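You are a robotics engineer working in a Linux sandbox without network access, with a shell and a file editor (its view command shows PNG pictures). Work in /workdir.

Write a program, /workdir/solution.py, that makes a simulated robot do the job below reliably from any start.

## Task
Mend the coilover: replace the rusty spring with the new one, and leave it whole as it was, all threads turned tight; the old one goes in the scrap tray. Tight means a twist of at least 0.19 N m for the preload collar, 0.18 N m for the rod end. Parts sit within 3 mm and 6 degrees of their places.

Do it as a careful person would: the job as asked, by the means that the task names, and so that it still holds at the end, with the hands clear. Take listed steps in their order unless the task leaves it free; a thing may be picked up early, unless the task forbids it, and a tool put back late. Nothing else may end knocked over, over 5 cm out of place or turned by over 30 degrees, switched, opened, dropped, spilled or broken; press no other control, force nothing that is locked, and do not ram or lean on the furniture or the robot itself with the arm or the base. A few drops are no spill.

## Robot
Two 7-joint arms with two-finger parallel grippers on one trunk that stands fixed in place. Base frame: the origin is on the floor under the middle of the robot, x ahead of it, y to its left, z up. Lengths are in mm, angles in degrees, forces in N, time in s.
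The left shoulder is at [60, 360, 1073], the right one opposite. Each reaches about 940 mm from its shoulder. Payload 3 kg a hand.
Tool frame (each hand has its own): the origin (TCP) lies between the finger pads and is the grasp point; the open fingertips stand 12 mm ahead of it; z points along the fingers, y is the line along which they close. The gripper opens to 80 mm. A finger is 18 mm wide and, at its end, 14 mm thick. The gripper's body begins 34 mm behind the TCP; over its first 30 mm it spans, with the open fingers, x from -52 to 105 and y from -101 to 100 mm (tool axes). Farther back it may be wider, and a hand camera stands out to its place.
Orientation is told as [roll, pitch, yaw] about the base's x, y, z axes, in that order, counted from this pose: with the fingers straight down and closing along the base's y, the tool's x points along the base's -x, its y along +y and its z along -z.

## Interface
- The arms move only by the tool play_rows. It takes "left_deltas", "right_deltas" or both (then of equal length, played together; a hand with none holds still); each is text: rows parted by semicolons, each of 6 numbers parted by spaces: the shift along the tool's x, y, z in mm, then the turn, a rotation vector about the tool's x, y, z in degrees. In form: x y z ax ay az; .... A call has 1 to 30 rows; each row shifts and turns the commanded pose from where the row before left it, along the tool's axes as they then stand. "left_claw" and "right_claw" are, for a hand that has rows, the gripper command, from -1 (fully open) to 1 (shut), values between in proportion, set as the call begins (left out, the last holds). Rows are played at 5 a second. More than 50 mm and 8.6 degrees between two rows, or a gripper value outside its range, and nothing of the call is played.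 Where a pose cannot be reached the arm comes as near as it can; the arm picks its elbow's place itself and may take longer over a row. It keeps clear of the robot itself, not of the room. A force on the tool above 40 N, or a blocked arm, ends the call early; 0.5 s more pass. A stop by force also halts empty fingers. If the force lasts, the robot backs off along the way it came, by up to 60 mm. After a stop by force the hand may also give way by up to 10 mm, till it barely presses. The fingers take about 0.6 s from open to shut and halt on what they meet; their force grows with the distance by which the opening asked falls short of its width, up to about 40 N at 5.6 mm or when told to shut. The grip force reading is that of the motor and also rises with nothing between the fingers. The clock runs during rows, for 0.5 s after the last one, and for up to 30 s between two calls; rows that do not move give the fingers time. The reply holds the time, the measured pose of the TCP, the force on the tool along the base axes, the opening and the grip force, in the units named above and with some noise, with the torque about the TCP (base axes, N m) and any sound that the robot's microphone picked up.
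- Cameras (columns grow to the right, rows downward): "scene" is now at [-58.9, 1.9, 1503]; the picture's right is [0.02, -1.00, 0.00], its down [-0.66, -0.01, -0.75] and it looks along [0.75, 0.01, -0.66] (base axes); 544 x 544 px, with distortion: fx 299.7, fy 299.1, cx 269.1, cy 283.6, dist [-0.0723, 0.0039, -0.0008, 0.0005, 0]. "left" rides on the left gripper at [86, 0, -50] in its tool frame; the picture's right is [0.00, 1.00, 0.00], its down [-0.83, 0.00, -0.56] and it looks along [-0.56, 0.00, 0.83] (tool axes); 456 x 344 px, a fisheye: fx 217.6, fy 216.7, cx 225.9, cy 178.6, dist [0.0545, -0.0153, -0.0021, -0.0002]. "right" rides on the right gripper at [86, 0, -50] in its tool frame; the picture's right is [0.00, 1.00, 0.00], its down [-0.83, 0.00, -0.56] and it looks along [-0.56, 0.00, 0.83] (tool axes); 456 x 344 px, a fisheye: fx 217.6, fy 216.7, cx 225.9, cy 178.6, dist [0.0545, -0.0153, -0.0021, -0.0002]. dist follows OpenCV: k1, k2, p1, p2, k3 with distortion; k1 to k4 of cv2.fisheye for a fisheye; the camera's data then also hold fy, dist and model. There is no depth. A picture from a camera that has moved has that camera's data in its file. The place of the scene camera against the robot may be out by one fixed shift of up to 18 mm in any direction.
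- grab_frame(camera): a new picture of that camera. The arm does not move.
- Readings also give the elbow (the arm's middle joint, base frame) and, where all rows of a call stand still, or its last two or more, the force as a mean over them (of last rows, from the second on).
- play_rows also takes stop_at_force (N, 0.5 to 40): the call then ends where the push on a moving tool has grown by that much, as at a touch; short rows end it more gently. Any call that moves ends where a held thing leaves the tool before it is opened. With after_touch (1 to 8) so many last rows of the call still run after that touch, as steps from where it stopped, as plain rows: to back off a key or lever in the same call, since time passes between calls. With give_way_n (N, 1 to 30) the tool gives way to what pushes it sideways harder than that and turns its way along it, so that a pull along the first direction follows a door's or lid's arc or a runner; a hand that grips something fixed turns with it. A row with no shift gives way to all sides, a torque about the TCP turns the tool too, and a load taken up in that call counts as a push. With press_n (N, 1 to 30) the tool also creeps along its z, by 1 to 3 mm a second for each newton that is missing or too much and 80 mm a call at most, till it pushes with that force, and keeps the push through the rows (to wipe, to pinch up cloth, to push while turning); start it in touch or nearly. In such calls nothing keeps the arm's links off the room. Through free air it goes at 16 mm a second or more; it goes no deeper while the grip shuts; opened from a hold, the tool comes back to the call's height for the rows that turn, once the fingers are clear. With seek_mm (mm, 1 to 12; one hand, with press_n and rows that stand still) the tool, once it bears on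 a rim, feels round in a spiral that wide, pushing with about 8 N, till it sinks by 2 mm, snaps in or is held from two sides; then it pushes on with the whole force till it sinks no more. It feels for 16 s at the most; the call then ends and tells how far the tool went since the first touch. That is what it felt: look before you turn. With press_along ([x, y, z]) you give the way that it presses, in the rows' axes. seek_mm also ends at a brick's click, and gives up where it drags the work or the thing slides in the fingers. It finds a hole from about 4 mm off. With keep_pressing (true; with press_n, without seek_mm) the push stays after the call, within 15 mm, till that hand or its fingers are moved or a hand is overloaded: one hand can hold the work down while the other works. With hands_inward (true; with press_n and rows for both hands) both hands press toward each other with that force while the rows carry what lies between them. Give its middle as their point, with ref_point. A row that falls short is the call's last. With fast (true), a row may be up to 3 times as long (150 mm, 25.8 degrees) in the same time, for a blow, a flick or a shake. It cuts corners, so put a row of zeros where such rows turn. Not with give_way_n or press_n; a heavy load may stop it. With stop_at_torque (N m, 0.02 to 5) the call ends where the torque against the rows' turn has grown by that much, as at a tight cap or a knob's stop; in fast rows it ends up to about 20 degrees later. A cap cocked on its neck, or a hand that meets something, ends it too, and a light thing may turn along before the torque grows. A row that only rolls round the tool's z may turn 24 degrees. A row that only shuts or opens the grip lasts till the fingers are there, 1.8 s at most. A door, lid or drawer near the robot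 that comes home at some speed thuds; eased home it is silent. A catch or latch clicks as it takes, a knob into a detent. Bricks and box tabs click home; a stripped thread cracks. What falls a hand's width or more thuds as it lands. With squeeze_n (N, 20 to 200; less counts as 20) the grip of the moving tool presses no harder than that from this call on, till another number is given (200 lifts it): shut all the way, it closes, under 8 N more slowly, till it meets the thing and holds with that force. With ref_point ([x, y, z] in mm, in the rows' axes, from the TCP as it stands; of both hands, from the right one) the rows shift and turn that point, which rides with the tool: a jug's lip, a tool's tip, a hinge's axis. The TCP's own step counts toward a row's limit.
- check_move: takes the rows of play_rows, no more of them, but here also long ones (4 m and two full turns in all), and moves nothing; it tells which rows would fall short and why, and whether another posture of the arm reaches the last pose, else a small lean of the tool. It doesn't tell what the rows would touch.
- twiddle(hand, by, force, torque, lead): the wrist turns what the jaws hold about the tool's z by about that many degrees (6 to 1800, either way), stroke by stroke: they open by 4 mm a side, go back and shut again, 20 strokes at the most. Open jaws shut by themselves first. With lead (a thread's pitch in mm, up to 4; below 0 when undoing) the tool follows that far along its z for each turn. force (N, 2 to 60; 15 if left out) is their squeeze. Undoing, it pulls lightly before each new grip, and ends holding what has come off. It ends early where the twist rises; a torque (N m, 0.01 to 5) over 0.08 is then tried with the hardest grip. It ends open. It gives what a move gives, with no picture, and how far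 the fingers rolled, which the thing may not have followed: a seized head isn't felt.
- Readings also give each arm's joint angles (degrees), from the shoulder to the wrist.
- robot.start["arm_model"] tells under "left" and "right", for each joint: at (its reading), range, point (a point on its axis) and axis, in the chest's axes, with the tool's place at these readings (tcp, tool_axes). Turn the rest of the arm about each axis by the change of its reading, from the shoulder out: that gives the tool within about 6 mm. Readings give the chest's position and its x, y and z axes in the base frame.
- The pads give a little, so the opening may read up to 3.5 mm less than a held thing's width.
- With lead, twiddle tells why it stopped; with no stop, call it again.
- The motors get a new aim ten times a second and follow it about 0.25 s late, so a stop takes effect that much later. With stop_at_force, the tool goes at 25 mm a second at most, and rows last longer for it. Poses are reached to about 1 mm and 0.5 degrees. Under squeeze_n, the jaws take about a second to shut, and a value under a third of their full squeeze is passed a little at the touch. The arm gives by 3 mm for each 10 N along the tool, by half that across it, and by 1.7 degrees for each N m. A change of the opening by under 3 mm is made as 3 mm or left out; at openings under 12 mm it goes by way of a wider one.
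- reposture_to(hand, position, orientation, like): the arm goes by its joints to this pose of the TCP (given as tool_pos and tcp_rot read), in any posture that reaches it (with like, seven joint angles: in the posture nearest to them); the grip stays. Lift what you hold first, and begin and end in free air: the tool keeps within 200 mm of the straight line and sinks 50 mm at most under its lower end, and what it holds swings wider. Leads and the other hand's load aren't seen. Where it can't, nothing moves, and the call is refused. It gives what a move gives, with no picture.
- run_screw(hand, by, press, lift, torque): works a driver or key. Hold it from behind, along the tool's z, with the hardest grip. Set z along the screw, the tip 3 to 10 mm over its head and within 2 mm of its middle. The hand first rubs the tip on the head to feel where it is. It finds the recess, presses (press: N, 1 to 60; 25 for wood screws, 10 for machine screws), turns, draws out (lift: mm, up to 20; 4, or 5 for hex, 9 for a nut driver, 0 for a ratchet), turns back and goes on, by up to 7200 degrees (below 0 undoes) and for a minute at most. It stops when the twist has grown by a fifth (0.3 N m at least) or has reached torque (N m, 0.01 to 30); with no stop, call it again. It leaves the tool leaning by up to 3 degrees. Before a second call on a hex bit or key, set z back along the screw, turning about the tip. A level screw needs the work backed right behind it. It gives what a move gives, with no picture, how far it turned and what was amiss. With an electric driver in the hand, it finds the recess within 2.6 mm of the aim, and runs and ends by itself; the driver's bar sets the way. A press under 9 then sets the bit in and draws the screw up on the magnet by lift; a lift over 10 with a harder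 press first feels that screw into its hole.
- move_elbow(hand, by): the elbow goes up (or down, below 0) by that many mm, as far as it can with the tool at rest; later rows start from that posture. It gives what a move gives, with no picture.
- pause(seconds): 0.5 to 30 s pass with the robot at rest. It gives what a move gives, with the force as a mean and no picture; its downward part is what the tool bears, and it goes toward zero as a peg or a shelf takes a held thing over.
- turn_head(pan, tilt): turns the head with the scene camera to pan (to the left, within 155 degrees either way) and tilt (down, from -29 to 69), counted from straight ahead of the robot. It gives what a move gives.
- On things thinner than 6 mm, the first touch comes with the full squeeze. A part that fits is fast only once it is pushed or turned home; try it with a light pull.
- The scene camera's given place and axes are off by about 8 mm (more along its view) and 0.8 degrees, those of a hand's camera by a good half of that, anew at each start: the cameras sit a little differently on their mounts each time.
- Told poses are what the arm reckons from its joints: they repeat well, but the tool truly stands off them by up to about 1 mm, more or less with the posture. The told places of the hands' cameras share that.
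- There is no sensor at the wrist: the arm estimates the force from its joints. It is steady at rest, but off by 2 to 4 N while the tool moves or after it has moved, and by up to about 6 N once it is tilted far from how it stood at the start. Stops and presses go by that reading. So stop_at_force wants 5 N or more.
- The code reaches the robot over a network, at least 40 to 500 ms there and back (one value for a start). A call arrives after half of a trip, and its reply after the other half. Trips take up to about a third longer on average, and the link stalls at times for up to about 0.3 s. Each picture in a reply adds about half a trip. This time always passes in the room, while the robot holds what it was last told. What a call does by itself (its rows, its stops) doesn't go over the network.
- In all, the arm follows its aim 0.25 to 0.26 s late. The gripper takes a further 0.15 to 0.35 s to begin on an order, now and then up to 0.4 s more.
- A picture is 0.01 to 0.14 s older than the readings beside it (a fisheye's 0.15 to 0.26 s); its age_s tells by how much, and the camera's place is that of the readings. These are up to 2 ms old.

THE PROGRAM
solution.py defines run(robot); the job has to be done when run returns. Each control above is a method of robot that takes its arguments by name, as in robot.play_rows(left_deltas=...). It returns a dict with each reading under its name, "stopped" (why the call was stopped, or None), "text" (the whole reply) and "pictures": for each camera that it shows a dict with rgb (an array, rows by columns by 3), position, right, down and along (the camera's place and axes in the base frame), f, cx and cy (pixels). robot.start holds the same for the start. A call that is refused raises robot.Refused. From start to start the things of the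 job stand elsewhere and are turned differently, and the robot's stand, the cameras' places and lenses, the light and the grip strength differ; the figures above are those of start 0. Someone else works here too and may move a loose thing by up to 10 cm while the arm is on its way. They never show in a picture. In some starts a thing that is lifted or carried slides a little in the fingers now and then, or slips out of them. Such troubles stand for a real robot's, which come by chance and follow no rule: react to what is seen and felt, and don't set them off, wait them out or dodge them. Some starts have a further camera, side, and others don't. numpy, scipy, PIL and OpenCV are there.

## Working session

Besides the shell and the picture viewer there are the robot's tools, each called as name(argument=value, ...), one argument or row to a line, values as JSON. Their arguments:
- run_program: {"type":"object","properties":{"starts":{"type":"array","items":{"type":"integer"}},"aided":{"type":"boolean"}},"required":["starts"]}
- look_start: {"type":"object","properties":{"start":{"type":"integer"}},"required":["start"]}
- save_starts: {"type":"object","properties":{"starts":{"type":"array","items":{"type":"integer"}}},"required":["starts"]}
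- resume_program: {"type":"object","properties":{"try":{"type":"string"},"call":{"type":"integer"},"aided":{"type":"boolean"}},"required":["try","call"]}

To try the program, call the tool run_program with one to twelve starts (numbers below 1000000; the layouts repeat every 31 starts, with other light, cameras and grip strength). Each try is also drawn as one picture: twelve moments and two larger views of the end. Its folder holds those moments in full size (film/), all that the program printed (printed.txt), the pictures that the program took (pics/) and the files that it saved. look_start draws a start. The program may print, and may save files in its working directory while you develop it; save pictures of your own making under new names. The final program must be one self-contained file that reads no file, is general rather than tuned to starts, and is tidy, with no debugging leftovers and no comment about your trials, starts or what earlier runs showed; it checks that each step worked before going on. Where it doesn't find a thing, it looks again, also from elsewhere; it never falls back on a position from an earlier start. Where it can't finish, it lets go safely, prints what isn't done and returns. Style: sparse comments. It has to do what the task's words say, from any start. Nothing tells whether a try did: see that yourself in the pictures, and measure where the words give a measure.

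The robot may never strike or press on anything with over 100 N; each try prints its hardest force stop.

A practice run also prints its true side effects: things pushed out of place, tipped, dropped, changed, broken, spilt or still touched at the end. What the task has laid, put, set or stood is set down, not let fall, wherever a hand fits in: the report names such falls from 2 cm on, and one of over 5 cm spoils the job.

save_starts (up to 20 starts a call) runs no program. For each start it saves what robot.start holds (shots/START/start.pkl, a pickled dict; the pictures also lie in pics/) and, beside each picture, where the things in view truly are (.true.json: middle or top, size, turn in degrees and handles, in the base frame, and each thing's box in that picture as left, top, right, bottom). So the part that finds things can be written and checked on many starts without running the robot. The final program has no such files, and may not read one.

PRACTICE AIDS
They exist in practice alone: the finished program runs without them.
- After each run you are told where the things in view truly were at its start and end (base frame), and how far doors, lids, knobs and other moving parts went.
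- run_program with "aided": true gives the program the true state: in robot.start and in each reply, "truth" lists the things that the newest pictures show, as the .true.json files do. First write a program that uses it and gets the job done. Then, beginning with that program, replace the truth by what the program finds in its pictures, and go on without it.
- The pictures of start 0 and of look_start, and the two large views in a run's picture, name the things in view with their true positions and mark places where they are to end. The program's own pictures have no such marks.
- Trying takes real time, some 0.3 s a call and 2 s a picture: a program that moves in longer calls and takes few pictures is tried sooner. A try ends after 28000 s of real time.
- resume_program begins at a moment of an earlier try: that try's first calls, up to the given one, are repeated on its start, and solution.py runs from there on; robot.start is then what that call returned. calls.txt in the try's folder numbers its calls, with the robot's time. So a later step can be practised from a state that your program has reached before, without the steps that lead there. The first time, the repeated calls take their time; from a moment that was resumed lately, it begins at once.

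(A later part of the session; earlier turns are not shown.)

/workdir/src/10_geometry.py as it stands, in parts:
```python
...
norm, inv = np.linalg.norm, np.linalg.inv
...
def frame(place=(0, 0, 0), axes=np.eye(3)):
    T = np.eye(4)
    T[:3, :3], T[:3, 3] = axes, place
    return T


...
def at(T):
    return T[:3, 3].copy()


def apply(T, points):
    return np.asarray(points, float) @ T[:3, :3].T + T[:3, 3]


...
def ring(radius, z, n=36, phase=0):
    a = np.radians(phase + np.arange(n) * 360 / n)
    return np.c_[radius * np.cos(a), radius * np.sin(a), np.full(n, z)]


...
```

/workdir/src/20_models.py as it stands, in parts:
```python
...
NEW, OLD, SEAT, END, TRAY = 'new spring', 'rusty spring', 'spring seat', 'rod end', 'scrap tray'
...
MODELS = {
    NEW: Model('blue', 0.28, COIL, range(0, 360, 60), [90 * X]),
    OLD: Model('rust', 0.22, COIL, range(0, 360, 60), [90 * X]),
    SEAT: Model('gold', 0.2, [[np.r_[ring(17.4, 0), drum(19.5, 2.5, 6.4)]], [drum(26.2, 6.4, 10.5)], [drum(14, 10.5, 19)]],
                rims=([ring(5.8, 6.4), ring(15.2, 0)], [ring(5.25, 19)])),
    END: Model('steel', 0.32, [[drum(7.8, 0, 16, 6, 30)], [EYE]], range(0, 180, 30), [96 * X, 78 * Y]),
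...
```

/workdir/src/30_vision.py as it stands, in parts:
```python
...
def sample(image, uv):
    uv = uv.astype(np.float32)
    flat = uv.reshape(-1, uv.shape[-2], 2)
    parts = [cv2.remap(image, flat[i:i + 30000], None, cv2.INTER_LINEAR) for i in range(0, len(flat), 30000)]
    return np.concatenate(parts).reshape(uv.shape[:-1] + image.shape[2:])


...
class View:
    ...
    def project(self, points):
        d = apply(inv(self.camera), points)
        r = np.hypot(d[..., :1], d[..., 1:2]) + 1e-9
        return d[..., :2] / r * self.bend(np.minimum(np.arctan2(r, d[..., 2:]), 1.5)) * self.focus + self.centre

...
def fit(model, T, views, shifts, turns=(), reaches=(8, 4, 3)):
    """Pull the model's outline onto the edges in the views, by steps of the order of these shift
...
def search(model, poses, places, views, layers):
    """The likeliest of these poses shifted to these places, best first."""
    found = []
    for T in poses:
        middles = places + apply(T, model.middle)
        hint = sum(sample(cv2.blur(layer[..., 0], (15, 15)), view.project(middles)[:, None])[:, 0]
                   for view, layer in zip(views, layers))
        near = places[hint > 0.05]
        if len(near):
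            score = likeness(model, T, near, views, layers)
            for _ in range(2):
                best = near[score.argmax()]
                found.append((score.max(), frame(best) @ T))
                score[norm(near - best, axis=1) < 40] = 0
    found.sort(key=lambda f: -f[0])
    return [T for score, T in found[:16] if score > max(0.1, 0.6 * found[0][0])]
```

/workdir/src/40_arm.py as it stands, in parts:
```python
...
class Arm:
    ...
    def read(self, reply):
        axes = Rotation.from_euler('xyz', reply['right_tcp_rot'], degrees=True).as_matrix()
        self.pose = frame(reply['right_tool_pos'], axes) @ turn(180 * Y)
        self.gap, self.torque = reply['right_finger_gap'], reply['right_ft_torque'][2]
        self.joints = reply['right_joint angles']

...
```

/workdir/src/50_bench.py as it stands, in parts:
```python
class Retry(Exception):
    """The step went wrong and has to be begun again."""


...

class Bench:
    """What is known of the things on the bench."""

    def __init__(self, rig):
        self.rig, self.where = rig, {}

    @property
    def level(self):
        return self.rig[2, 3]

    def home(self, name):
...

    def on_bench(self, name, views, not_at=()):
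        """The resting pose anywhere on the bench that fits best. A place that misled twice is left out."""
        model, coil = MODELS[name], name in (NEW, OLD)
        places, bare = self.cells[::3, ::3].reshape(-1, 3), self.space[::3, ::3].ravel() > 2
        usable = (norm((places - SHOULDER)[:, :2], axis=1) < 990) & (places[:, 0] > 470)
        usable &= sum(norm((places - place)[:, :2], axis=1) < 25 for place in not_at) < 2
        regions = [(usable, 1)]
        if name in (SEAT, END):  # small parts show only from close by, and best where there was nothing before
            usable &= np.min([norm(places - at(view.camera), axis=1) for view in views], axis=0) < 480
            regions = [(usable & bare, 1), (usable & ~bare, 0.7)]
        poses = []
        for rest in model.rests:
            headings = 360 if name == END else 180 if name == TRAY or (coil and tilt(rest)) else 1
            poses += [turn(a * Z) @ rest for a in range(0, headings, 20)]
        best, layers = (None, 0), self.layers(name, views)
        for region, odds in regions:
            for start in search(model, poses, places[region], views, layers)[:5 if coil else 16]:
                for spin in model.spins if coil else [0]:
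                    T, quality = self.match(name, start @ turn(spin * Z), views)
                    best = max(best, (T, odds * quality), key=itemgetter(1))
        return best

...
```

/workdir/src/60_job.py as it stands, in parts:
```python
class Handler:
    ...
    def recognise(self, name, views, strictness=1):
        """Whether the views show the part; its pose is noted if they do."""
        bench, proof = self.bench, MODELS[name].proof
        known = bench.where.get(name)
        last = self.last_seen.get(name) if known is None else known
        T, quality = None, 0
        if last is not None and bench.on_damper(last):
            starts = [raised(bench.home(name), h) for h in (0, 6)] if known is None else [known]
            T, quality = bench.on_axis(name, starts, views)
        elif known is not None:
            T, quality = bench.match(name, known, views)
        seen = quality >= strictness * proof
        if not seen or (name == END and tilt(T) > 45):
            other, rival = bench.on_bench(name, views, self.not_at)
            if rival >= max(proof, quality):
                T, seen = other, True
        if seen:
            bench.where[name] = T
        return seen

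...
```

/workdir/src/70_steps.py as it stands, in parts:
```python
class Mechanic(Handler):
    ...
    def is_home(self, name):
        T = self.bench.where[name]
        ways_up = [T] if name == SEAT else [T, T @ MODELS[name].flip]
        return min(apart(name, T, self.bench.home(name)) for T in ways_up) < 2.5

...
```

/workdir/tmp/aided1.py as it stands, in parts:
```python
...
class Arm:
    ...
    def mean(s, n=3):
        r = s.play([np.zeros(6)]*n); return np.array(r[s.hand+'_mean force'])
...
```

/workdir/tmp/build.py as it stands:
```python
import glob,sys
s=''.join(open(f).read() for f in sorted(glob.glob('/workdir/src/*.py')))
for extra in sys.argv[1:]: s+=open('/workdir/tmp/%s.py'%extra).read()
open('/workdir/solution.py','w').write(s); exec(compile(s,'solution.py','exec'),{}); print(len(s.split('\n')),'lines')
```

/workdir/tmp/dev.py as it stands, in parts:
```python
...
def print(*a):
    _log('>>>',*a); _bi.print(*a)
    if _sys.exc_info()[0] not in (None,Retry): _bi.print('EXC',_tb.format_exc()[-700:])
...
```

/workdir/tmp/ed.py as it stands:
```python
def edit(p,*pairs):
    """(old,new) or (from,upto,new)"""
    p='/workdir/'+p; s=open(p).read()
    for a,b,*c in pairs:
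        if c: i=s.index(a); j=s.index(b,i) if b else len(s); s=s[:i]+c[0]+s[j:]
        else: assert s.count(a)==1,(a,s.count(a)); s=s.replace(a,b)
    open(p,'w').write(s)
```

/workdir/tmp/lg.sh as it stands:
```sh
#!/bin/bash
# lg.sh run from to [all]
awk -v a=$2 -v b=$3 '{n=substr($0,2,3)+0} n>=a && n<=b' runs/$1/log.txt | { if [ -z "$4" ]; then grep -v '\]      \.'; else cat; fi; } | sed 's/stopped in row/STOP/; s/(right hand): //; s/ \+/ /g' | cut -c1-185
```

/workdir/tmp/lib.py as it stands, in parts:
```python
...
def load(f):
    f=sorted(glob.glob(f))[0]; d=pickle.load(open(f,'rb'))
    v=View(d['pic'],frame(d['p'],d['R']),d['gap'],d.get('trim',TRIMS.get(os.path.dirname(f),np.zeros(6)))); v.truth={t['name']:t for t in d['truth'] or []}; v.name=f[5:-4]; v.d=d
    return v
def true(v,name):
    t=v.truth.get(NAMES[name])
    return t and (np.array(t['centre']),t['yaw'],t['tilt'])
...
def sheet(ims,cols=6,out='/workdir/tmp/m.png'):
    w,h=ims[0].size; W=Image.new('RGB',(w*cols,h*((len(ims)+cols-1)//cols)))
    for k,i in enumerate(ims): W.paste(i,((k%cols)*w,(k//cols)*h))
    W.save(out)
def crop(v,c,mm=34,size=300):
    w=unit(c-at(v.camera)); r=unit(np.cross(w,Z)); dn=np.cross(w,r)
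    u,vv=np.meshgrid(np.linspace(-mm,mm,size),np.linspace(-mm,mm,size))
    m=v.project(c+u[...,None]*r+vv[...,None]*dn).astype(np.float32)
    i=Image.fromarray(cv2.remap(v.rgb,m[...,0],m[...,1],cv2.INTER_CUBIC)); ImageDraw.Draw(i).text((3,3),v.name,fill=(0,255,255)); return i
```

```bash
cd /workdir; bash tmp/lg.sh 033_start6 0 60 | grep -v "look "; echo; grep -n -B6 -A3 "does not sit" runs/028_start8/log.txt | grep -v '\]      \.' | cut -c1-170 | head -30
```

```text
[ 2 324] close_on new spring grasp [ 0. 0. 93.] lean 35 twist -38
[ 3 324] match new spring q 0.04 [ 922.7 -322.5 793.9] yaw 69 tilt 0 ERR [-54.3 -36.5 0.9] (yaw 39 tilt 0)
[ 3 324] on_bench new spring q 0.19 [1003.2 -282.8 766.1] yaw 96 tilt 90 ERR [ 26.2 3.2 -26.9] (yaw 39 tilt 0)
[ 3 324] >>> the new spring is not where it was
[ 11 336] on_bench new spring q 0.67 [ 977.3 -286.1 793.9] yaw 59 tilt 0 ERR [ 0.3 -0.1 0.9] (yaw 39 tilt 0)
[ 11 336] free_spot [620. 50. 739.5]
[ 13 343] close_on new spring grasp [-14.9 8.6 107. ] lean 50 twist -19
[ 14 343] match new spring q 0.61 [ 976.6 -285.7 793.8] yaw 57 tilt 0 ERR [-0.4 0.3 0.8] (yaw 39 tilt 0)
[ 17 349] match new spring q 0.48 [ 976.4 -285.5 793.9] yaw 50 tilt 0 ERR [-0.6 0.5 0.9] (yaw 39 tilt 0)
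[ 21 354] gauge q 0.50 [71.7 0.4 81.6] turn [ 1. -0.2 0.9] [ 976.3 -285.7 793.6] yaw 49 tilt 0 ERR [-0.7 0.3 -0.4] (yaw 39 tilt 0)
[ 27 372] gauge q 0.55 [72.1 1. 81.4] turn [0.9 0.3 0.8] [620.5 49.8 818.2] yaw 14 tilt 0 ERR [-0.5 0.8 0.2] (yaw 5 tilt 0)
[ 27 372] has_slid False hold [71.7 0.4 81.6] [620.6 49.2 818.4] yaw 15 tilt 0 ERR [-0.4 0.2 0.4] (yaw 5 tilt 0)
[ 28 375] lower 0.2
[ 29 375] gauge q 0.56 [72.1 0.6 80.5] turn [1. 0.6 0.6] [620.1 51.3 794. ] yaw 14 tilt 0 ERR [0.1 0.3 0. ] (yaw 5 tilt 0)
[ 29 375] has_slid False hold [71.7 0.4 81.6] [620.5 50.9 793.7] yaw 15 tilt 0 ERR [ 0.5 -0.1 -0.3] (yaw 5 tilt 0)
[ 33 383] close_on new spring grasp [ 0. 0. 93.] lean 35 twist -49
[ 34 383] match new spring q 0.58 [620.3 50.8 793.6] yaw 14 tilt 0 ERR [0.3 0.8 0.6] (yaw 5 tilt 0)
[ 37 388] match new spring q 0.43 [620. 50.5 793.7] yaw 11 tilt 0 ERR [-0. 0.5 0.7] (yaw 5 tilt 0)
[ 41 394] gauge q 0.43 [53.4 -0. 76.6] turn [ 0.1 0.2 -0.5] [620. 50.5 793.6] yaw 11 tilt 0 ERR [-0. 0.5 -0.4] (yaw 5 tilt 0)
[ 46 406] gauge q 0.54 [53.3 0.4 76.2] turn [ 0.3 -0.2 0.4] [ 807.8 -178.4 1012.8] yaw -1 tilt 0 ERR [-0.2 0.6 0.8] (yaw -6 tilt 0)
[ 46 406] has_slid False hold [53.4 -0. 76.6] [ 808.3 -178.8 1012.4] yaw -0 tilt 0 ERR [0.3 0.2 0.4] (yaw -6 tilt 0)
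[ 48 414] lower 24.9
[ 49 414] gauge q 0.36 [53.4 0.1 76.3] turn [0.9 0.2 1.1] [ 808.7 -181. 897.7] yaw -2 tilt 0 ERR [-0.3 -0. -0.3] (yaw -6 tilt 0)
[ 49 414] has_slid False hold [53.4 -0. 76.6] [ 808.8 -181.3 897.4] yaw -0 tilt 0 ERR [-0.2 -0.3 -0.6] (yaw -6 tilt 0)
[ 51 419] lower -0.2
[ 54 422] on_axis new spring q 0.42 [ 809.1 -179.7 872.1] yaw -2 tilt 0 ERR [0.1 0.3 0.1] (yaw -6 tilt 0)
[ 54 422] END cpu 7

224-[171   276]    lower -1.0
227-[174   279]    look 039_confirm
228-[174   279]    on_axis new spring q 0.34 [ 805.  -179.9  871.9] yaw -59 tilt 0 ERR [-2.  -0.9 -0.1] (yaw -42 tilt 0)
229:[174   279] >>> Held up: the new spring does not sit in its place.
--
258-[195   312]    lower -1.7
261-[198   315]    look 045_confirm
262-[198   315]    on_axis new spring q 0.35 [ 807.3 -179.9  870.2] yaw -61 tilt 0 ERR [-1.7  0.1 -1.8] (yaw -42 tilt 0)
263:[198   315] >>> Held up: the new spring does not sit in its place.
```

```bash
cd /workdir; grep -v '\]      \.' runs/028_start9/log.txt | grep -v "look " | grep -B4 "has moved" | cut -c1-150 | sed 's/ \+/ /g'; grep -h "feel_twist" runs/028_start{3,7,8,9,12}/log.txt
```

```text
[212 319] close_on spring seat grasp [ 0. 0. 23.6] lean 0 twist -37
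[213 319] match spring seat q 0.29 [ 738.8 -264. 747.8] yaw -0 tilt 0 ERR [ 0.8 -0. -1.2] (yaw -55 tilt 0)
[216 324] match spring seat q 0.33 [ 736. -264.2 747.8] yaw 2 tilt 180 ERR [-2. -0.2 -1.2] (yaw -55 tilt 0)
[220 327] match spring seat q 0.46 [ 737.7 -264.2 747.8] yaw 3 tilt 0 ERR [-0.3 -0.2 -1.2] (yaw -55 tilt 0)
[220 327] >>> Held up: the spring seat has moved.
[224 331] close_on spring seat grasp [ 0. 0. 23.6] lean 0 twist -49
[225 331] match spring seat q 0.28 [ 738.4 -264.2 747.8] yaw 4 tilt 0 ERR [ 0.4 -0.2 -1.2] (yaw -55 tilt 0)
[228 335] match spring seat q 0.33 [ 736. -263.8 747.8] yaw 3 tilt 180 ERR [-2. 0.2 -1.2] (yaw -55 tilt 0)
[232 338] match spring seat q 0.44 [ 737.9 -264.1 747.8] yaw 4 tilt 0 ERR [-0.1 -0.1 -1.2] (yaw -55 tilt 0)
[232 338] >>> Held up: the spring seat has moved.
[236 342] close_on spring seat grasp [ 0. 0. 23.6] lean 0 twist -47
[237 342] match spring seat q 0.31 [ 738.2 -264. 747.8] yaw 4 tilt 0 ERR [ 0.2 -0. -1.2] (yaw -55 tilt 0)
[240 347] match spring seat q 0.32 [ 736. -263.8 747.8] yaw 4 tilt 180 ERR [-2. 0.2 -1.2] (yaw -55 tilt 0)
[244 350] match spring seat q 0.45 [ 737.6 -264.3 747.9] yaw 3 tilt 0 ERR [-0.4 -0.3 -1.1] (yaw -55 tilt 0)
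[244 350] >>> Held up: the spring seat has moved.
--
[273 388] match rod end q 0.43 [672.5 -70.2 749.9] yaw -12 tilt 78 ERR [ 2.5 -1.2 -1.1] (yaw -14 tilt 78)
[273 388] on_bench rod end q 0.80 [ 786.5 -426.5 746. ] yaw -163 tilt 96 ERR [ 116.5 -357.5 -5. ] (yaw -14 tilt 78)
[278 396] match rod end q 0.11 [ 782.4 -422.2 746. ] yaw 20 tilt 96 ERR [ 112.4 -353.2 -5. ] (yaw -14 tilt 78)
[278 396] on_bench rod end q 0.28 [ 822.4 -182.4 746. ] yaw -115 tilt 96 ERR [ 152.4 -113.4 -5. ] (yaw -14 tilt 78)
[278 396] >>> Held up: the rod end has moved.
--
[296 420] match rod end q 0.38 [672.9 -69.8 749.9] yaw -11 tilt 78 ERR [ 2.9 -0.8 -1.1] (yaw -14 tilt 78)
[296 420] on_bench rod end q 0.76 [ 792. -422. 746.] yaw -143 tilt 96 ERR [ 122. -353. -5.] (yaw -14 tilt 78)
[301 427] match rod end q 0.08 [ 787.3 -423.8 746. ] yaw 43 tilt 96 ERR [ 117.3 -354.8 -5. ] (yaw -14 tilt 78)
[301 427] on_bench rod end q 0.26 [ 807.7 -183.4 746. ] yaw 124 tilt 96 ERR [ 137.7 -114.4 -5. ] (yaw -14 tilt 78)
[301 427] >>> Held up: the rod end has moved.
[279   413]    feel_twist 0.02 yaw -93 h 0.63
[294   430]    feel_twist 0.42 yaw -93 h 0.00
[383   624]    feel_twist -0.08 yaw -93 h 0.45
[398   642]    feel_twist 0.43 yaw -93 h -0.17
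[398   617]    feel_twist -0.09 yaw -94 h 0.14
[413   634]    feel_twist 0.47 yaw -94 h -0.49
[444   638]    feel_twist 0.01 yaw -93 h 0.63
[459   655]    feel_twist 0.44 yaw -93 h 0.00
[384   585]    feel_twist 0.02 yaw -93 h 0.52
[399   602]    feel_twist 0.44 yaw -93 h -0.10
```

```bash
cd /workdir; cat > tmp/t6.py <<'E'
exec(open('/workdir/tmp/lib.py').read())
ims=[];res=[]
for f in sorted(glob.glob('runs/02[0-9]_*/*.pkl')+glob.glob('runs/019_*/*.pkl')):
    if not any(k in f for k in ('confirm','bears_out','locate')): continue
    v=load(f); t=true(v,SEAT)
    if not t or t[0][2]>755 or 10<t[2]<170: continue
    d=norm(t[0]-at(v.camera))
    if d>380: continue
    T=frame(np.r_[t[0][:2],739.7]); model=MODELS[SEAT]
    if sample(v.clear,v.project(apply(T,ring(12,19)))).min()<.99: continue
    T,q=fit(model,T,[v],[4*X,4*Y],reaches=(10,4))
    top = apply(T, [ring(radius, 19) for radius in (7.5, 9, 10.5, 12)])
    s=np.log(sample(v.smooth, v.project(top)).mean(2) + 1).std(0).mean()
    res.append((t[2]>90,d,s,f,t[0]))
for inv_ in (False,True):
    for lo,hi in ((0,115),(115,150),(150,220),(220,380)):
        s=np.array([r[2] for r in res if r[0]==inv_ and lo<=r[1]<hi])
        if len(s): print(inv_,lo,hi,len(s),np.round(np.percentile(s,[0,10,50,90,100]),3).tolist())
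up=sorted([r for r in res if not r[0]],key=lambda r:-r[2])[:12:2]; dn=sorted([r for r in res if r[0]],key=lambda r:r[2])[:6]
for r in up+dn:
    i=crop(load(r[3]),r[4],34,230); ImageDraw.Draw(i).text((3,15),'%.3f d%.0f inv %d'%(r[2],r[1],r[0]),fill=(0,255,255)); ims.append(i)
sheet(ims,6)
E
python3 tmp/t6.py
```

```text
False 0 115 15 [0.011, 0.018, 0.034, 0.042, 0.046]
False 115 150 23 [0.005, 0.008, 0.012, 0.023, 0.048]
False 150 220 2 [0.043, 0.044, 0.05, 0.057, 0.058]
False 220 380 60 [0.014, 0.018, 0.021, 0.033, 0.046]
True 0 115 8 [0.132, 0.135, 0.143, 0.164, 0.174]
True 115 150 11 [0.194, 0.234, 0.27, 0.295, 0.297]
True 150 220 1 [0.247, 0.247, 0.247, 0.247, 0.247]
True 220 380 19 [0.048, 0.104, 0.152, 0.207, 0.21]
```

View /workdir/tmp/m.png

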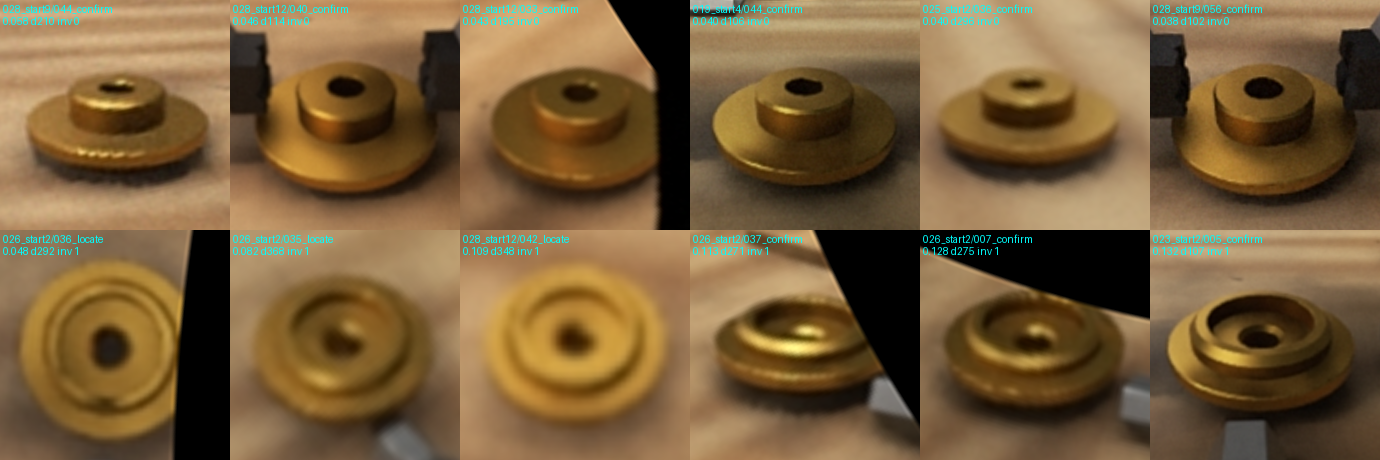

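```bash
cd /workdir; cat > tmp/t6.py <<'E'
exec(open('/workdir/tmp/lib.py').read())
res=[]
for f in sorted(glob.glob('runs/02[0-9]_*/*.pkl')+glob.glob('runs/019_*/*.pkl')):
    if not any(k in f for k in ('confirm','bears_out')): continue
    v=load(f); t=true(v,SEAT)
    if not t or t[0][2]>755 or 10<t[2]<170: continue
    d=norm(t[0]-at(v.camera))
    if d>200: continue
    for dz in (-2,-1.2,0,1.2,2):
        T=frame(np.r_[t[0][:2],739.7+dz]); model=MODELS[SEAT]
        if sample(v.clear,v.project(apply(T,ring(12,19)))).min()<.99: continue
        T,q=fit(model,T,[v],[4*X,4*Y],reaches=(10,4))
        s=[np.log(sample(v.smooth, v.project(apply(T, [ring(radius, h) for radius in (7.5, 9, 10.5, 12)]))).mean(2) + 1).std(0).mean() for h in (18,19,20,17.5,20.5)]
        res.append((t[2]>90,dz,s[1],min(s[:3]),min(s[1],s[3],s[4]),f))
for inv_ in (False,True):
    for dz in (-2,-1.2,0,1.2,2):
        print(inv_,dz,*[np.round(np.percentile([r[k] for r in res if r[0]==inv_ and r[1]==dz],[0,50,100]),3).tolist() for k in (2,3,4)])
for f in sorted(glob.glob('runs/028_start9/04[6-9]_confirm.pkl')):
    v=load(f); T=frame([738.8,-264,747.8-9.5]); T,q=fit(MODELS[SEAT],T,[v],[4*X,4*Y],reaches=(10,4))
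    print(f,at(T),q,[round(float(np.log(sample(v.smooth, v.project(apply(T, [ring(radius, h) for radius in (7.5, 9, 10.5, 12)]))).mean(2) + 1).std(0).mean()),3) for h in (17,18,19,20,21)])
E
python3 tmp/t6.py
```

```text
False -2 [0.004, 0.018, 0.142] [0.004, 0.013, 0.046] [0.004, 0.014, 0.04]
False -1.2 [0.004, 0.022, 0.097] [0.004, 0.014, 0.04] [0.004, 0.014, 0.053]
False 0 [0.005, 0.015, 0.048] [0.005, 0.014, 0.043] [0.005, 0.015, 0.048]
False 1.2 [0.008, 0.015, 0.047] [0.006, 0.014, 0.047] [0.008, 0.015, 0.047]
False 2 [0.009, 0.016, 0.051] [0.007, 0.015, 0.051] [0.008, 0.015, 0.051]
True -2 [0.109, 0.235, 0.302] [0.109, 0.209, 0.288] [0.109, 0.225, 0.281]
True -1.2 [0.107, 0.243, 0.299] [0.107, 0.209, 0.287] [0.107, 0.227, 0.282]
True 0 [0.132, 0.237, 0.297] [0.117, 0.22, 0.285] [0.123, 0.225, 0.284]
True 1.2 [0.202, 0.24, 0.298] [0.12, 0.238, 0.288] [0.12, 0.239, 0.289]
True 2 [0.221, 0.266, 0.292] [0.151, 0.246, 0.291] [0.12, 0.247, 0.292]
runs/028_start9/048_confirm.pkl [ 738.8 -264.   738.3] 0.0 [0.0, 0.0, 0.0, 0.0, 0.0]
runs/028_start9/049_confirm.pkl [ 738.87 -264.05  738.3 ] 0.2925104618867232 [0.068, 0.011, 0.011, 0.012, 0.035]
```

```bash
cd /workdir; cat > tmp/e1.py <<'E'
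exec(open('tmp/ed.py').read())
edit('src/50_bench.py',
("    top = apply(T, [ring(radius, 19)","\n\nclass Bench",'''    tops = [apply(T, [ring(radius, z) for radius in (7.5, 9, 10.5, 12)]) for z in (18, 19, 20)]
    streaks = [[np.log(sample(view.smooth, view.project(top)).mean(2) + 1).std(0).mean() for top in tops] for view in views]
    return T @ model.flip if max(map(min, streaks)) > 0.08 else T
'''),
("def on_bench(self, name, views, not_at=()):","def on_bench(self, name, views, not_at=(), near=None):"),
("        regions = [(usable, 1)]\n","""        if near is not None:
            usable &= norm(places - at(near), axis=1) < 60
        regions = [(usable, 1)]
"""),
("    found = []\n    for T in poses:","    found = []\n    for T in poses:") if False else ("class Retry(Exception):","class Retry(Exception):"))
edit('src/30_vision.py',("    found = []\n    for T in poses:","    found = []\n    for T in poses if len(places) else []:"))
edit('src/60_job.py',("bench.on_bench(name, views, self.not_at)","bench.on_bench(name, views, self.not_at, T if seen else None)"))
edit('src/70_steps.py',("for T in ways_up) < 2.5","for T in ways_up) < 4"))
E
grep -q "near=None" src/50_bench.py || python3 tmp/e1.py; python3 tmp/build.py dev
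```

```text
1419 lines
```

run_program(
  starts=[15,4,1,2],
  aided=true,
)

```text
start 15: the program ran to its end; ended at 499 s after 318 calls; force stops 0; side effects: none; picture: runs/034_start15/film.png
truly, at the start (base frame, mm): damper middle [808.0, -230.0, 850.0], turned -90.0 degrees; spring guide middle [808.0, -230.0, 822.0], turned -89.0 degrees; bump stop middle [808.0, -230.0, 893.0], turned -90.0 degrees; spring middle [962.0, -377.0, 793.0], turned -28.0 degrees; top spring seat middle [808.0, -230.0, 929.0], turned -90.0 degrees; preload collar middle [808.0, -230.0, 810.0], turned -90.0 degrees; rod end middle [808.0, -230.0, 960.0], turned -90.0 degrees; rusty spring middle [808.0, -230.0, 872.0], turned -90.0 degrees; scrap top [822.0, -15.0, 744.0], turned -90.0 degrees
truly, at the end (base frame, mm): damper middle [808.0, -230.0, 850.0], turned -93.0 degrees; spring guide middle [808.0, -230.0, 822.0], turned -89.0 degrees; bump stop middle [808.0, -230.0, 894.0], turned -94.0 degrees; spring middle [808.0, -230.0, 872.0], turned -15.0 degrees; top spring seat middle [808.0, -230.0, 929.0], turned -93.0 degrees; preload collar middle [808.0, -230.0, 810.0], turned -93.0 degrees; rod end middle [808.0, -230.0, 960.0], turned 89.0 degrees; rusty spring middle [811.0, -36.0, 797.0], turned -167.0 degrees; scrap top [822.0, -15.0, 744.0], turned -90.0 degrees
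The coilover is mended.

start 4: the program ran to its end; ended at 475 s after 318 calls; force stops 0; side effects: none; picture: runs/034_start4/film.png
truly, at the start (base frame, mm): damper middle [808.0, -130.0, 850.0], turned -90.0 degrees; spring guide middle [808.0, -130.0, 822.0], turned -89.0 degrees; bump stop middle [808.0, -130.0, 893.0], turned -90.0 degrees; spring middle [703.0, -33.0, 793.0], turned -5.0 degrees; top spring seat middle [808.0, -130.0, 929.0], turned -90.0 degrees; preload collar middle [808.0, -130.0, 810.0], turned -90.0 degrees; rod end middle [808.0, -130.0, 960.0], turned -90.0 degrees; rusty spring middle [808.0, -130.0, 872.0], turned -90.0 degrees; scrap top [822.0, 85.0, 744.0], turned -90.0 degrees
truly, at the end (base frame, mm): damper middle [808.0, -130.0, 850.0], turned -93.0 degrees; spring guide middle [808.0, -130.0, 822.0], turned -94.0 degrees; bump stop middle [808.0, -130.0, 894.0], turned -92.0 degrees; spring middle [808.0, -130.0, 872.0], turned -24.0 degrees; top spring seat middle [808.0, -130.0, 929.0], turned -97.0 degrees; preload collar middle [808.0, -130.0, 810.0], turned -93.0 degrees; rod end middle [808.0, -130.0, 960.0], turned 88.0 degrees; rusty spring middle [807.0, 73.0, 797.0], turned -168.0 degrees; scrap top [822.0, 85.0, 744.0], turned -90.0 degrees
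Held up: the spring seat slipped out of the fingers.
The coilover is mended.

start 1: the program ran to its end; ended at 741 s after 384 calls; force stops 5, the hardest at 58 N; side effects: none; picture: runs/034_start1/film.png
truly, at the start (base frame, mm): damper middle [808.0, -130.0, 850.0], turned -90.0 degrees; spring guide middle [808.0, -130.0, 822.0], turned -89.0 degrees; bump stop middle [808.0, -130.0, 893.0], turned -90.0 degrees; spring middle [676.0, -203.0, 793.0], turned -172.0 degrees; top spring seat middle [808.0, -130.0, 929.0], turned -90.0 degrees; preload collar middle [808.0, -130.0, 810.0], turned -90.0 degrees; rod end middle [808.0, -130.0, 960.0], turned -90.0 degrees; rusty spring middle [808.0, -130.0, 872.0], turned -90.0 degrees; scrap top [822.0, 85.0, 744.0], turned -90.0 degrees
truly, at the end (base frame, mm): damper middle [808.0, -130.0, 850.0], turned -91.0 degrees; spring guide middle [808.0, -131.0, 822.0], turned -92.0 degrees; bump stop middle [809.0, -130.0, 894.0], turned -90.0 degrees; spring middle [808.0, -131.0, 872.0], turned -173.0 degrees; top spring seat middle [808.0, -131.0, 929.0], turned -111.0 degrees; preload collar middle [808.0, -130.0, 810.0], turned -91.0 degrees; rod end middle [778.0, -37.0, 747.0], turned -138.0 degrees; rusty spring middle [811.0, 66.0, 797.0], turned -79.0 degrees; scrap top [822.0, 85.0, 744.0], turned -90.0 degrees
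Held up: the rod end slipped out of the fingers.
Held up: the arm was stopped on its way.
Held up: the fingers did not get their grip on the rod end.
Held up: the arm was stopped on its way.
Held up: no grip on the rod end is within reach.
Held up: the arm was stopped on its way.
Held up: the fingers did not get their grip on the rod end.
Held up: the rod end is nowhere to be seen.
Held up: the arm was stopped on its way.
Held up: no grip on the rod end is within reach.
Held up: the arm was stopped on its way.
Held up: the fingers did not get their grip on the rod end.
Held up: the rod end has moved.
Held up: no grip on the rod end is within reach.
Not done: refit and tighten the rod end.

start 2: the program ran to its end; ended at 502 s after 320 calls; force stops 0; side effects: none; picture: runs/034_start2/film.png
truly, at the start (base frame, mm): damper middle [808.0, -130.0, 850.0], turned -90.0 degrees; spring guide middle [808.0, -130.0, 822.0], turned -89.0 degrees; bump stop middle [808.0, -130.0, 893.0], turned -90.0 degrees; spring middle [652.0, -166.0, 793.0], turned -59.0 degrees; top spring seat middle [808.0, -130.0, 929.0], turned -90.0 degrees; preload collar middle [808.0, -130.0, 810.0], turned -90.0 degrees; rod end middle [808.0, -130.0, 960.0], turned -90.0 degrees; rusty spring middle [808.0, -130.0, 872.0], turned -90.0 degrees; scrap top [822.0, 85.0, 744.0], turned -90.0 degrees
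truly, at the end (base frame, mm): damper middle [808.0, -130.0, 850.0], turned -93.0 degrees; spring guide middle [807.0, -130.0, 822.0], turned -92.0 degrees; bump stop middle [808.0, -130.0, 894.0], turned -93.0 degrees; spring middle [808.0, -130.0, 872.0], turned -73.0 degrees; top spring seat middle [808.0, -130.0, 929.0], turned -99.0 degrees; preload collar middle [808.0, -130.0, 810.0], turned -93.0 degrees; rod end middle [808.0, -130.0, 960.0], turned 89.0 degrees; rusty spring middle [813.0, 65.0, 797.0], turned -81.0 degrees; scrap top [822.0, 85.0, 744.0], turned -90.0 degrees
Held up: the spring seat has moved.
The coilover is mended.
```

```bash
cd /workdir; n=$(grep -n ">>>" runs/034_start1/log.txt | head -1 | cut -d'[' -f2 | cut -c1-3); echo $n; bash tmp/lg.sh 034_start1 $((n-3)) $((n+52)) all | grep -v "look " | cut -c1-165
```

```text
89
[ 86 168] . [810.0, -129.6, 989.1] [0.4, 0.5, -145.0] F [-0.4, 1.0, -0.9] Tz -0.16 gap 11.2 q [ -1 59 40 48 -34 81 -187]
[ 86 168] free_spot [630. -50. 739.9]
[ 88 170] . [778.8, -115.9, 1001.3] [0.3, 0.4, -176.9] F [0.6, 0.9, 0.4] Tz 0.04 gap 0.0 q [ -5 51 41 62 -32 77 -151] heard: thud STOP 6 the held thing left the tool
[ 89 172] . [778.8, -115.9, 1001.4] [0.3, 0.5, -176.8] F [1.1, 1.2, 0.5] Tz 0.05 gap 0.0 q [ -5 51 41 62 -32 77 -152]
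[ 89 172] >>> Held up: the rod end slipped out of the fingers.
[ 90 173] . [778.8, -115.9, 1001.3] [0.3, 0.5, -176.8] F [1.0, 1.3, 0.5] Tz 0.06 gap 44.3 q [ -5 51 41 62 -32 77 -152]
[ 91 175] . [778.7, -116.1, 1031.0] [0.3, 0.5, -176.8] F [-0.2, -0.3, -0.3] Tz 0.0 gap 44.3 q [ -4 50 41 59 -31 80 -152]
[ 93 181] . [714.0, -138.3, 1000.4] [0.0, -7.8, 18.7] F [-0.3, 0.9, -0.5] Tz 0.02 gap 79.9 q [ 4 25 17 97 -9 51 6]
[ 96 185] . [777.4, -185.8, 1000.2] [0.0, -8.1, 88.6] F [-0.6, 0.7, -0.5] Tz 0.05 gap 79.9 q [-10 41 30 75 -13 66 -70]
[ 97 185] on_bench rod end q 0.44 [780.4 -35.6 746.9] yaw 32 tilt 96 ERR [ 2.4 1.4 -0.1] (yaw -138 tilt 96)
[ 99 192] . [775.8, -36.8, 956.4] [0.0, 0.0, 24.2] F [-0.2, -0.9, 0.4] Tz 0.09 gap 79.9 q [ 17 55 15 51 -13 75 4]
[100 192] match new spring q 0.49 [ 676.9 -203.8 792.5] yaw -178 tilt 0 ERR [ 0.9 -0.8 -0.5] (yaw -172 tilt 0)
[101 194] . [780.4, -36.5, 899.6] [-3.8, -1.2, 23.9] F [-0.5, 1.3, 1.2] Tz -0.02 gap 79.9 q [ 18 58 12 54 -16 68 7] stops so far: 1, the hardest at 46 N STOP 4 the f
[101 194] >>> Held up: the arm was stopped on its way.
[102 195] . [780.1, -35.7, 900.5] [-3.3, -1.3, 23.9] F [-0.9, 0.5, 1.3] Tz -0.01 gap 79.9 q [ 18 58 13 54 -15 68 7] stops so far: 1, the hardest at 46 N
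[103 197] . [780.4, -36.2, 929.5] [-2.9, -1.3, 24.0] F [-0.2, 0.4, -1.3] Tz 0.04 gap 79.9 q [ 18 56 13 53 -15 70 6] stops so far: 1, the hardest at 46 N
[103 197] =====STEP remove_seat
[103 197] free_spot [630. -50. 739.9]
[105 200] . [809.2, -130.1, 983.8] [0.2, 0.0, -0.1] F [-0.1, 1.0, 0.5] Tz -0.03 gap 43.9 q [12 54 10 50 -8 77 20] stops so far: 1, the hardest at 46 N
[105 200] close_on spring seat grasp [ 0. 0. 23.6] lean 0 twist -60
[106 200] on_axis spring seat q 0.32 [ 809.2 -129.8 929.6] yaw -3 tilt 0 ERR [1.2 0.2 0.6] (yaw -91 tilt 0)
[107 202] . [809.0, -128.9, 983.8] [0.2, 0.0, 0.5] F [0.0, -0.3, -0.1] Tz -0.05 gap 43.9 q [12 54 10 49 -8 77 19] stops so far: 1, the hardest at 46 N
[108 205] . [808.9, -130.5, 946.7] [-0.3, 0.0, 0.0] F [-0.9, -0.2, 1.1] Tz 0.05 gap 43.9 q [12 55 10 53 -9 73 20] stops so far: 1, the hardest at 46 N
[109 205] on_axis spring seat q 0.43 [ 808.8 -130. 929.6] yaw -1 tilt 0 ERR [ 0.8 -0. 0.6] (yaw -91 tilt 0)
[110 207] . [808.9, -130.0, 946.1] [0.2, 0.0, -0.5] F [0.1, 0.1, 0.0] Tz 0.0 gap 43.9 q [12 54 10 54 -8 72 21] stops so far: 1, the hardest at 46 N
[111 209] . [809.5, -129.9, 942.6] [-0.1, -0.1, 0.0] F [-1.0, 0.2, 4.4] Tz -0.05 gap 43.9 q [12 55 10 54 -8 72 20] stops so far: 1, the hardest at 46 N
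[112 210] . [809.3, -129.9, 943.0] [-0.2, -0.2, -0.1] F [-0.1, -0.2, 5.5] Tz 0.02 gap 27.0 q [12 55 10 54 -8 72 20] stops so far: 1, the hardest at 46 N
[113 210] gauge q 0.38 [ 0.5 -0.3 23.2] turn [ 0. -0.2 0. ] [ 808.8 -130.2 929.3] yaw -1 tilt 0 ERR [ 0.8 -0.2 0.3] (yaw -91 tilt 0)
[115 213] . [808.9, -130.2, 947.3] [0.0, 0.1, -0.1] F [0.1, 0.1, -0.5] Tz -0.04 gap 27.0 q [12 55 10 53 -8 73 20] stops so far: 1, the hardest at 46 N
[116 214] . [809.2, -129.5, 958.9] [-0.5, 0.1, -0.1] F [-1.2, -0.3, -1.4] Tz 0.02 gap 27.0 q [12 55 10 51 -8 75 20] stops so far: 1, the hardest at 46 N
[117 214] band change 0.34
[117 214] spring_is_down True [808.0, -130.0, 872.0]
[118 217] . [809.3, -129.5, 982.1] [-0.5, 0.1, -0.1] F [-0.4, -0.1, -0.5] Tz -0.01 gap 27.0 q [13 54 10 48 -8 78 20] stops so far: 1, the hardest at 46 N
[120 221] . [631.1, -50.0, 992.7] [0.1, -0.2, 30.7] F [0.3, -0.5, -0.5] Tz 0.01 gap 27.0 q [ 12 23 19 101 -8 58 3] stops so far: 1, the hardest at 46 N
[121 221] match new spring q 0.50 [ 677.5 -203.9 792.5] yaw -178 tilt 0 ERR [ 1.5 -0.9 -0.5] (yaw -172 tilt 0)
[122 225] . [630.9, -50.3, 788.6] [-0.1, -0.2, 31.0] F [-1.6, -0.1, 0.7] Tz -0.06 gap 27.0 q [ 14 42 15 103 -17 37 8] stops so far: 1, the hardest at 46 N
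[123 225] gauge q 0.55 [ 1. -0.5 22.9] turn [-0. -0.1 -0. ] [630.3 -51.3 775.2] yaw 30 tilt 1 ERR [ 0.3 -0.3 0.2] (yaw -60 tilt 0)
[123 225] has_slid False hold [ 0.5 0. 23.6] [630.6 -50.5 774.5] yaw 30 tilt 0 ERR [ 0.6 0.5 -0.5] (yaw -60 tilt 0)
[124 229] . [630.6, -49.6, 763.0] [-0.1, -0.2, 31.0] F [-0.2, -0.4, 0.1] Tz -0.06 gap 27.0 q [ 15 45 14 102 -18 35 8] stops so far: 1, the hardest at 46 N STOP 10 th
[124 229] lower -0.5
[125 229] gauge q 0.47 [ 0.8 -0.5 22.9] turn [-0. -0.4 -0. ] [630.1 -50.5 749.6] yaw 30 tilt 1 ERR [ 0.1 -0.5 -0.4] (yaw -60 tilt 0)
[125 229] has_slid False hold [ 0.5 0. 23.6] [630.3 -49.8 748.9] yaw 30 tilt 0 ERR [ 0.3 0.2 -1.1] (yaw -60 tilt 0)
[126 231] . [630.7, -49.5, 763.0] [-0.1, -0.2, 31.0] F [-0.1, -0.3, 0.0] Tz -0.06 gap 43.9 q [ 15 45 14 102 -17 35 8] stops so far: 1, the hardest at 46 N
[127 232] . [630.8, -49.6, 802.9] [-0.1, -0.2, 31.0] F [1.1, -0.1, -1.1] Tz -0.06 gap 43.9 q [ 14 40 15 103 -16 38 8] stops so far: 1, the hardest at 46 N
[127 232] =====STEP scrap_spring
[129 238] . [801.9, -125.9, 957.6] [0.2, -57.2, -29.8] F [-0.9, 0.8, 0.8] Tz 0.24 gap 79.9 q [ 45 42 -29 91 -62 31 108] stops so far: 1, the hardest at 46 N
[129 238] close_on rusty spring grasp [-5.8 3.3 98.8] lean 57 twist -90
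[130 238] on_axis rusty spring q 0.31 [ 808.6 -129.6 873. ] yaw -62 tilt 0 ERR [0.6 0.4 1. ] (yaw -89 tilt 0)
[131 240] . [803.9, -126.3, 957.3] [-0.3, -56.8, -29.9] F [-1.4, -0.4, 0.3] Tz 0.39 gap 79.9 q [ 44 42 -28 90 -61 32 106] stops so far: 1, the hardest at 46 N
[132 243] . [802.5, -126.2, 921.1] [0.0, -57.2, -30.2] F [-0.5, -0.9, 0.7] Tz 0.36 gap 79.9 q [ 45 46 -30 90 -63 30 111] stops so far: 1, the hardest at 46 N
[133 243] on_axis rusty spring q 0.34 [ 808.3 -129.4 870.7] yaw -117 tilt 0 ERR [ 0.3 0.6 -1.3] (yaw -89 tilt 0)
[134 245] . [802.5, -126.1, 918.5] [-0.3, -56.7, -29.4] F [-0.6, -0.5, 0.0] Tz 0.28 gap 79.9 q [ 45 46 -29 90 -62 29 111] stops so far: 1, the hardest at 46 N
[135 246] . [802.3, -126.1, 915.2] [0.1, -57.2, -30.2] F [-0.7, -0.6, 0.7] Tz 0.33 gap 79.9 q [ 45 47 -30 89 -63 30 112] stops so far: 1, the hardest at 46 N
[136 248] . [802.3, -126.1, 915.2] [0.2, -57.2, -30.3] F [-0.8, -0.5, 0.5] Tz 0.3 gap 52.9 q [ 45 47 -30 89 -63 30 112] stops so far: 1, the hardest at 46 N
[137 248] gauge q 0.37 [78.9 -0. 59.5] turn [-1.6 -0.1 -1.3] [ 808.5 -129.4 870.7] yaw -115 tilt 0 ERR [ 0.5 0.6 -1.3] (yaw -89 tilt 0)
[138 251] . [802.5, -126.3, 922.5] [0.2, -57.1, -30.3] F [-0.5, -1.2, -3.7] Tz 0.34 gap 52.9 q [ 45 46 -30 90 -62 30 111] stops so far: 1, the hardest at 46 N
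[139 252] . [802.4, -125.6, 931.7] [0.2, -57.1, -30.3] F [-0.6, -0.5, -3.9] Tz 0.35 gap 52.9 q [ 45 45 -29 90 -62 30 110] stops so far: 1, the hardest at 46 N
[140 252] guide_is_down (np.False_, [808.0, -129.0, 838.0])
[141 256] . [802.2, -128.2, 933.1] [0.2, -57.1, -30.3] F [-0.9, -0.2, -2.5] Tz 0.3 gap 52.9 q [ 45 45 -30 90 -62 30 110] stops so far: 1, the hardest at 46 N
```

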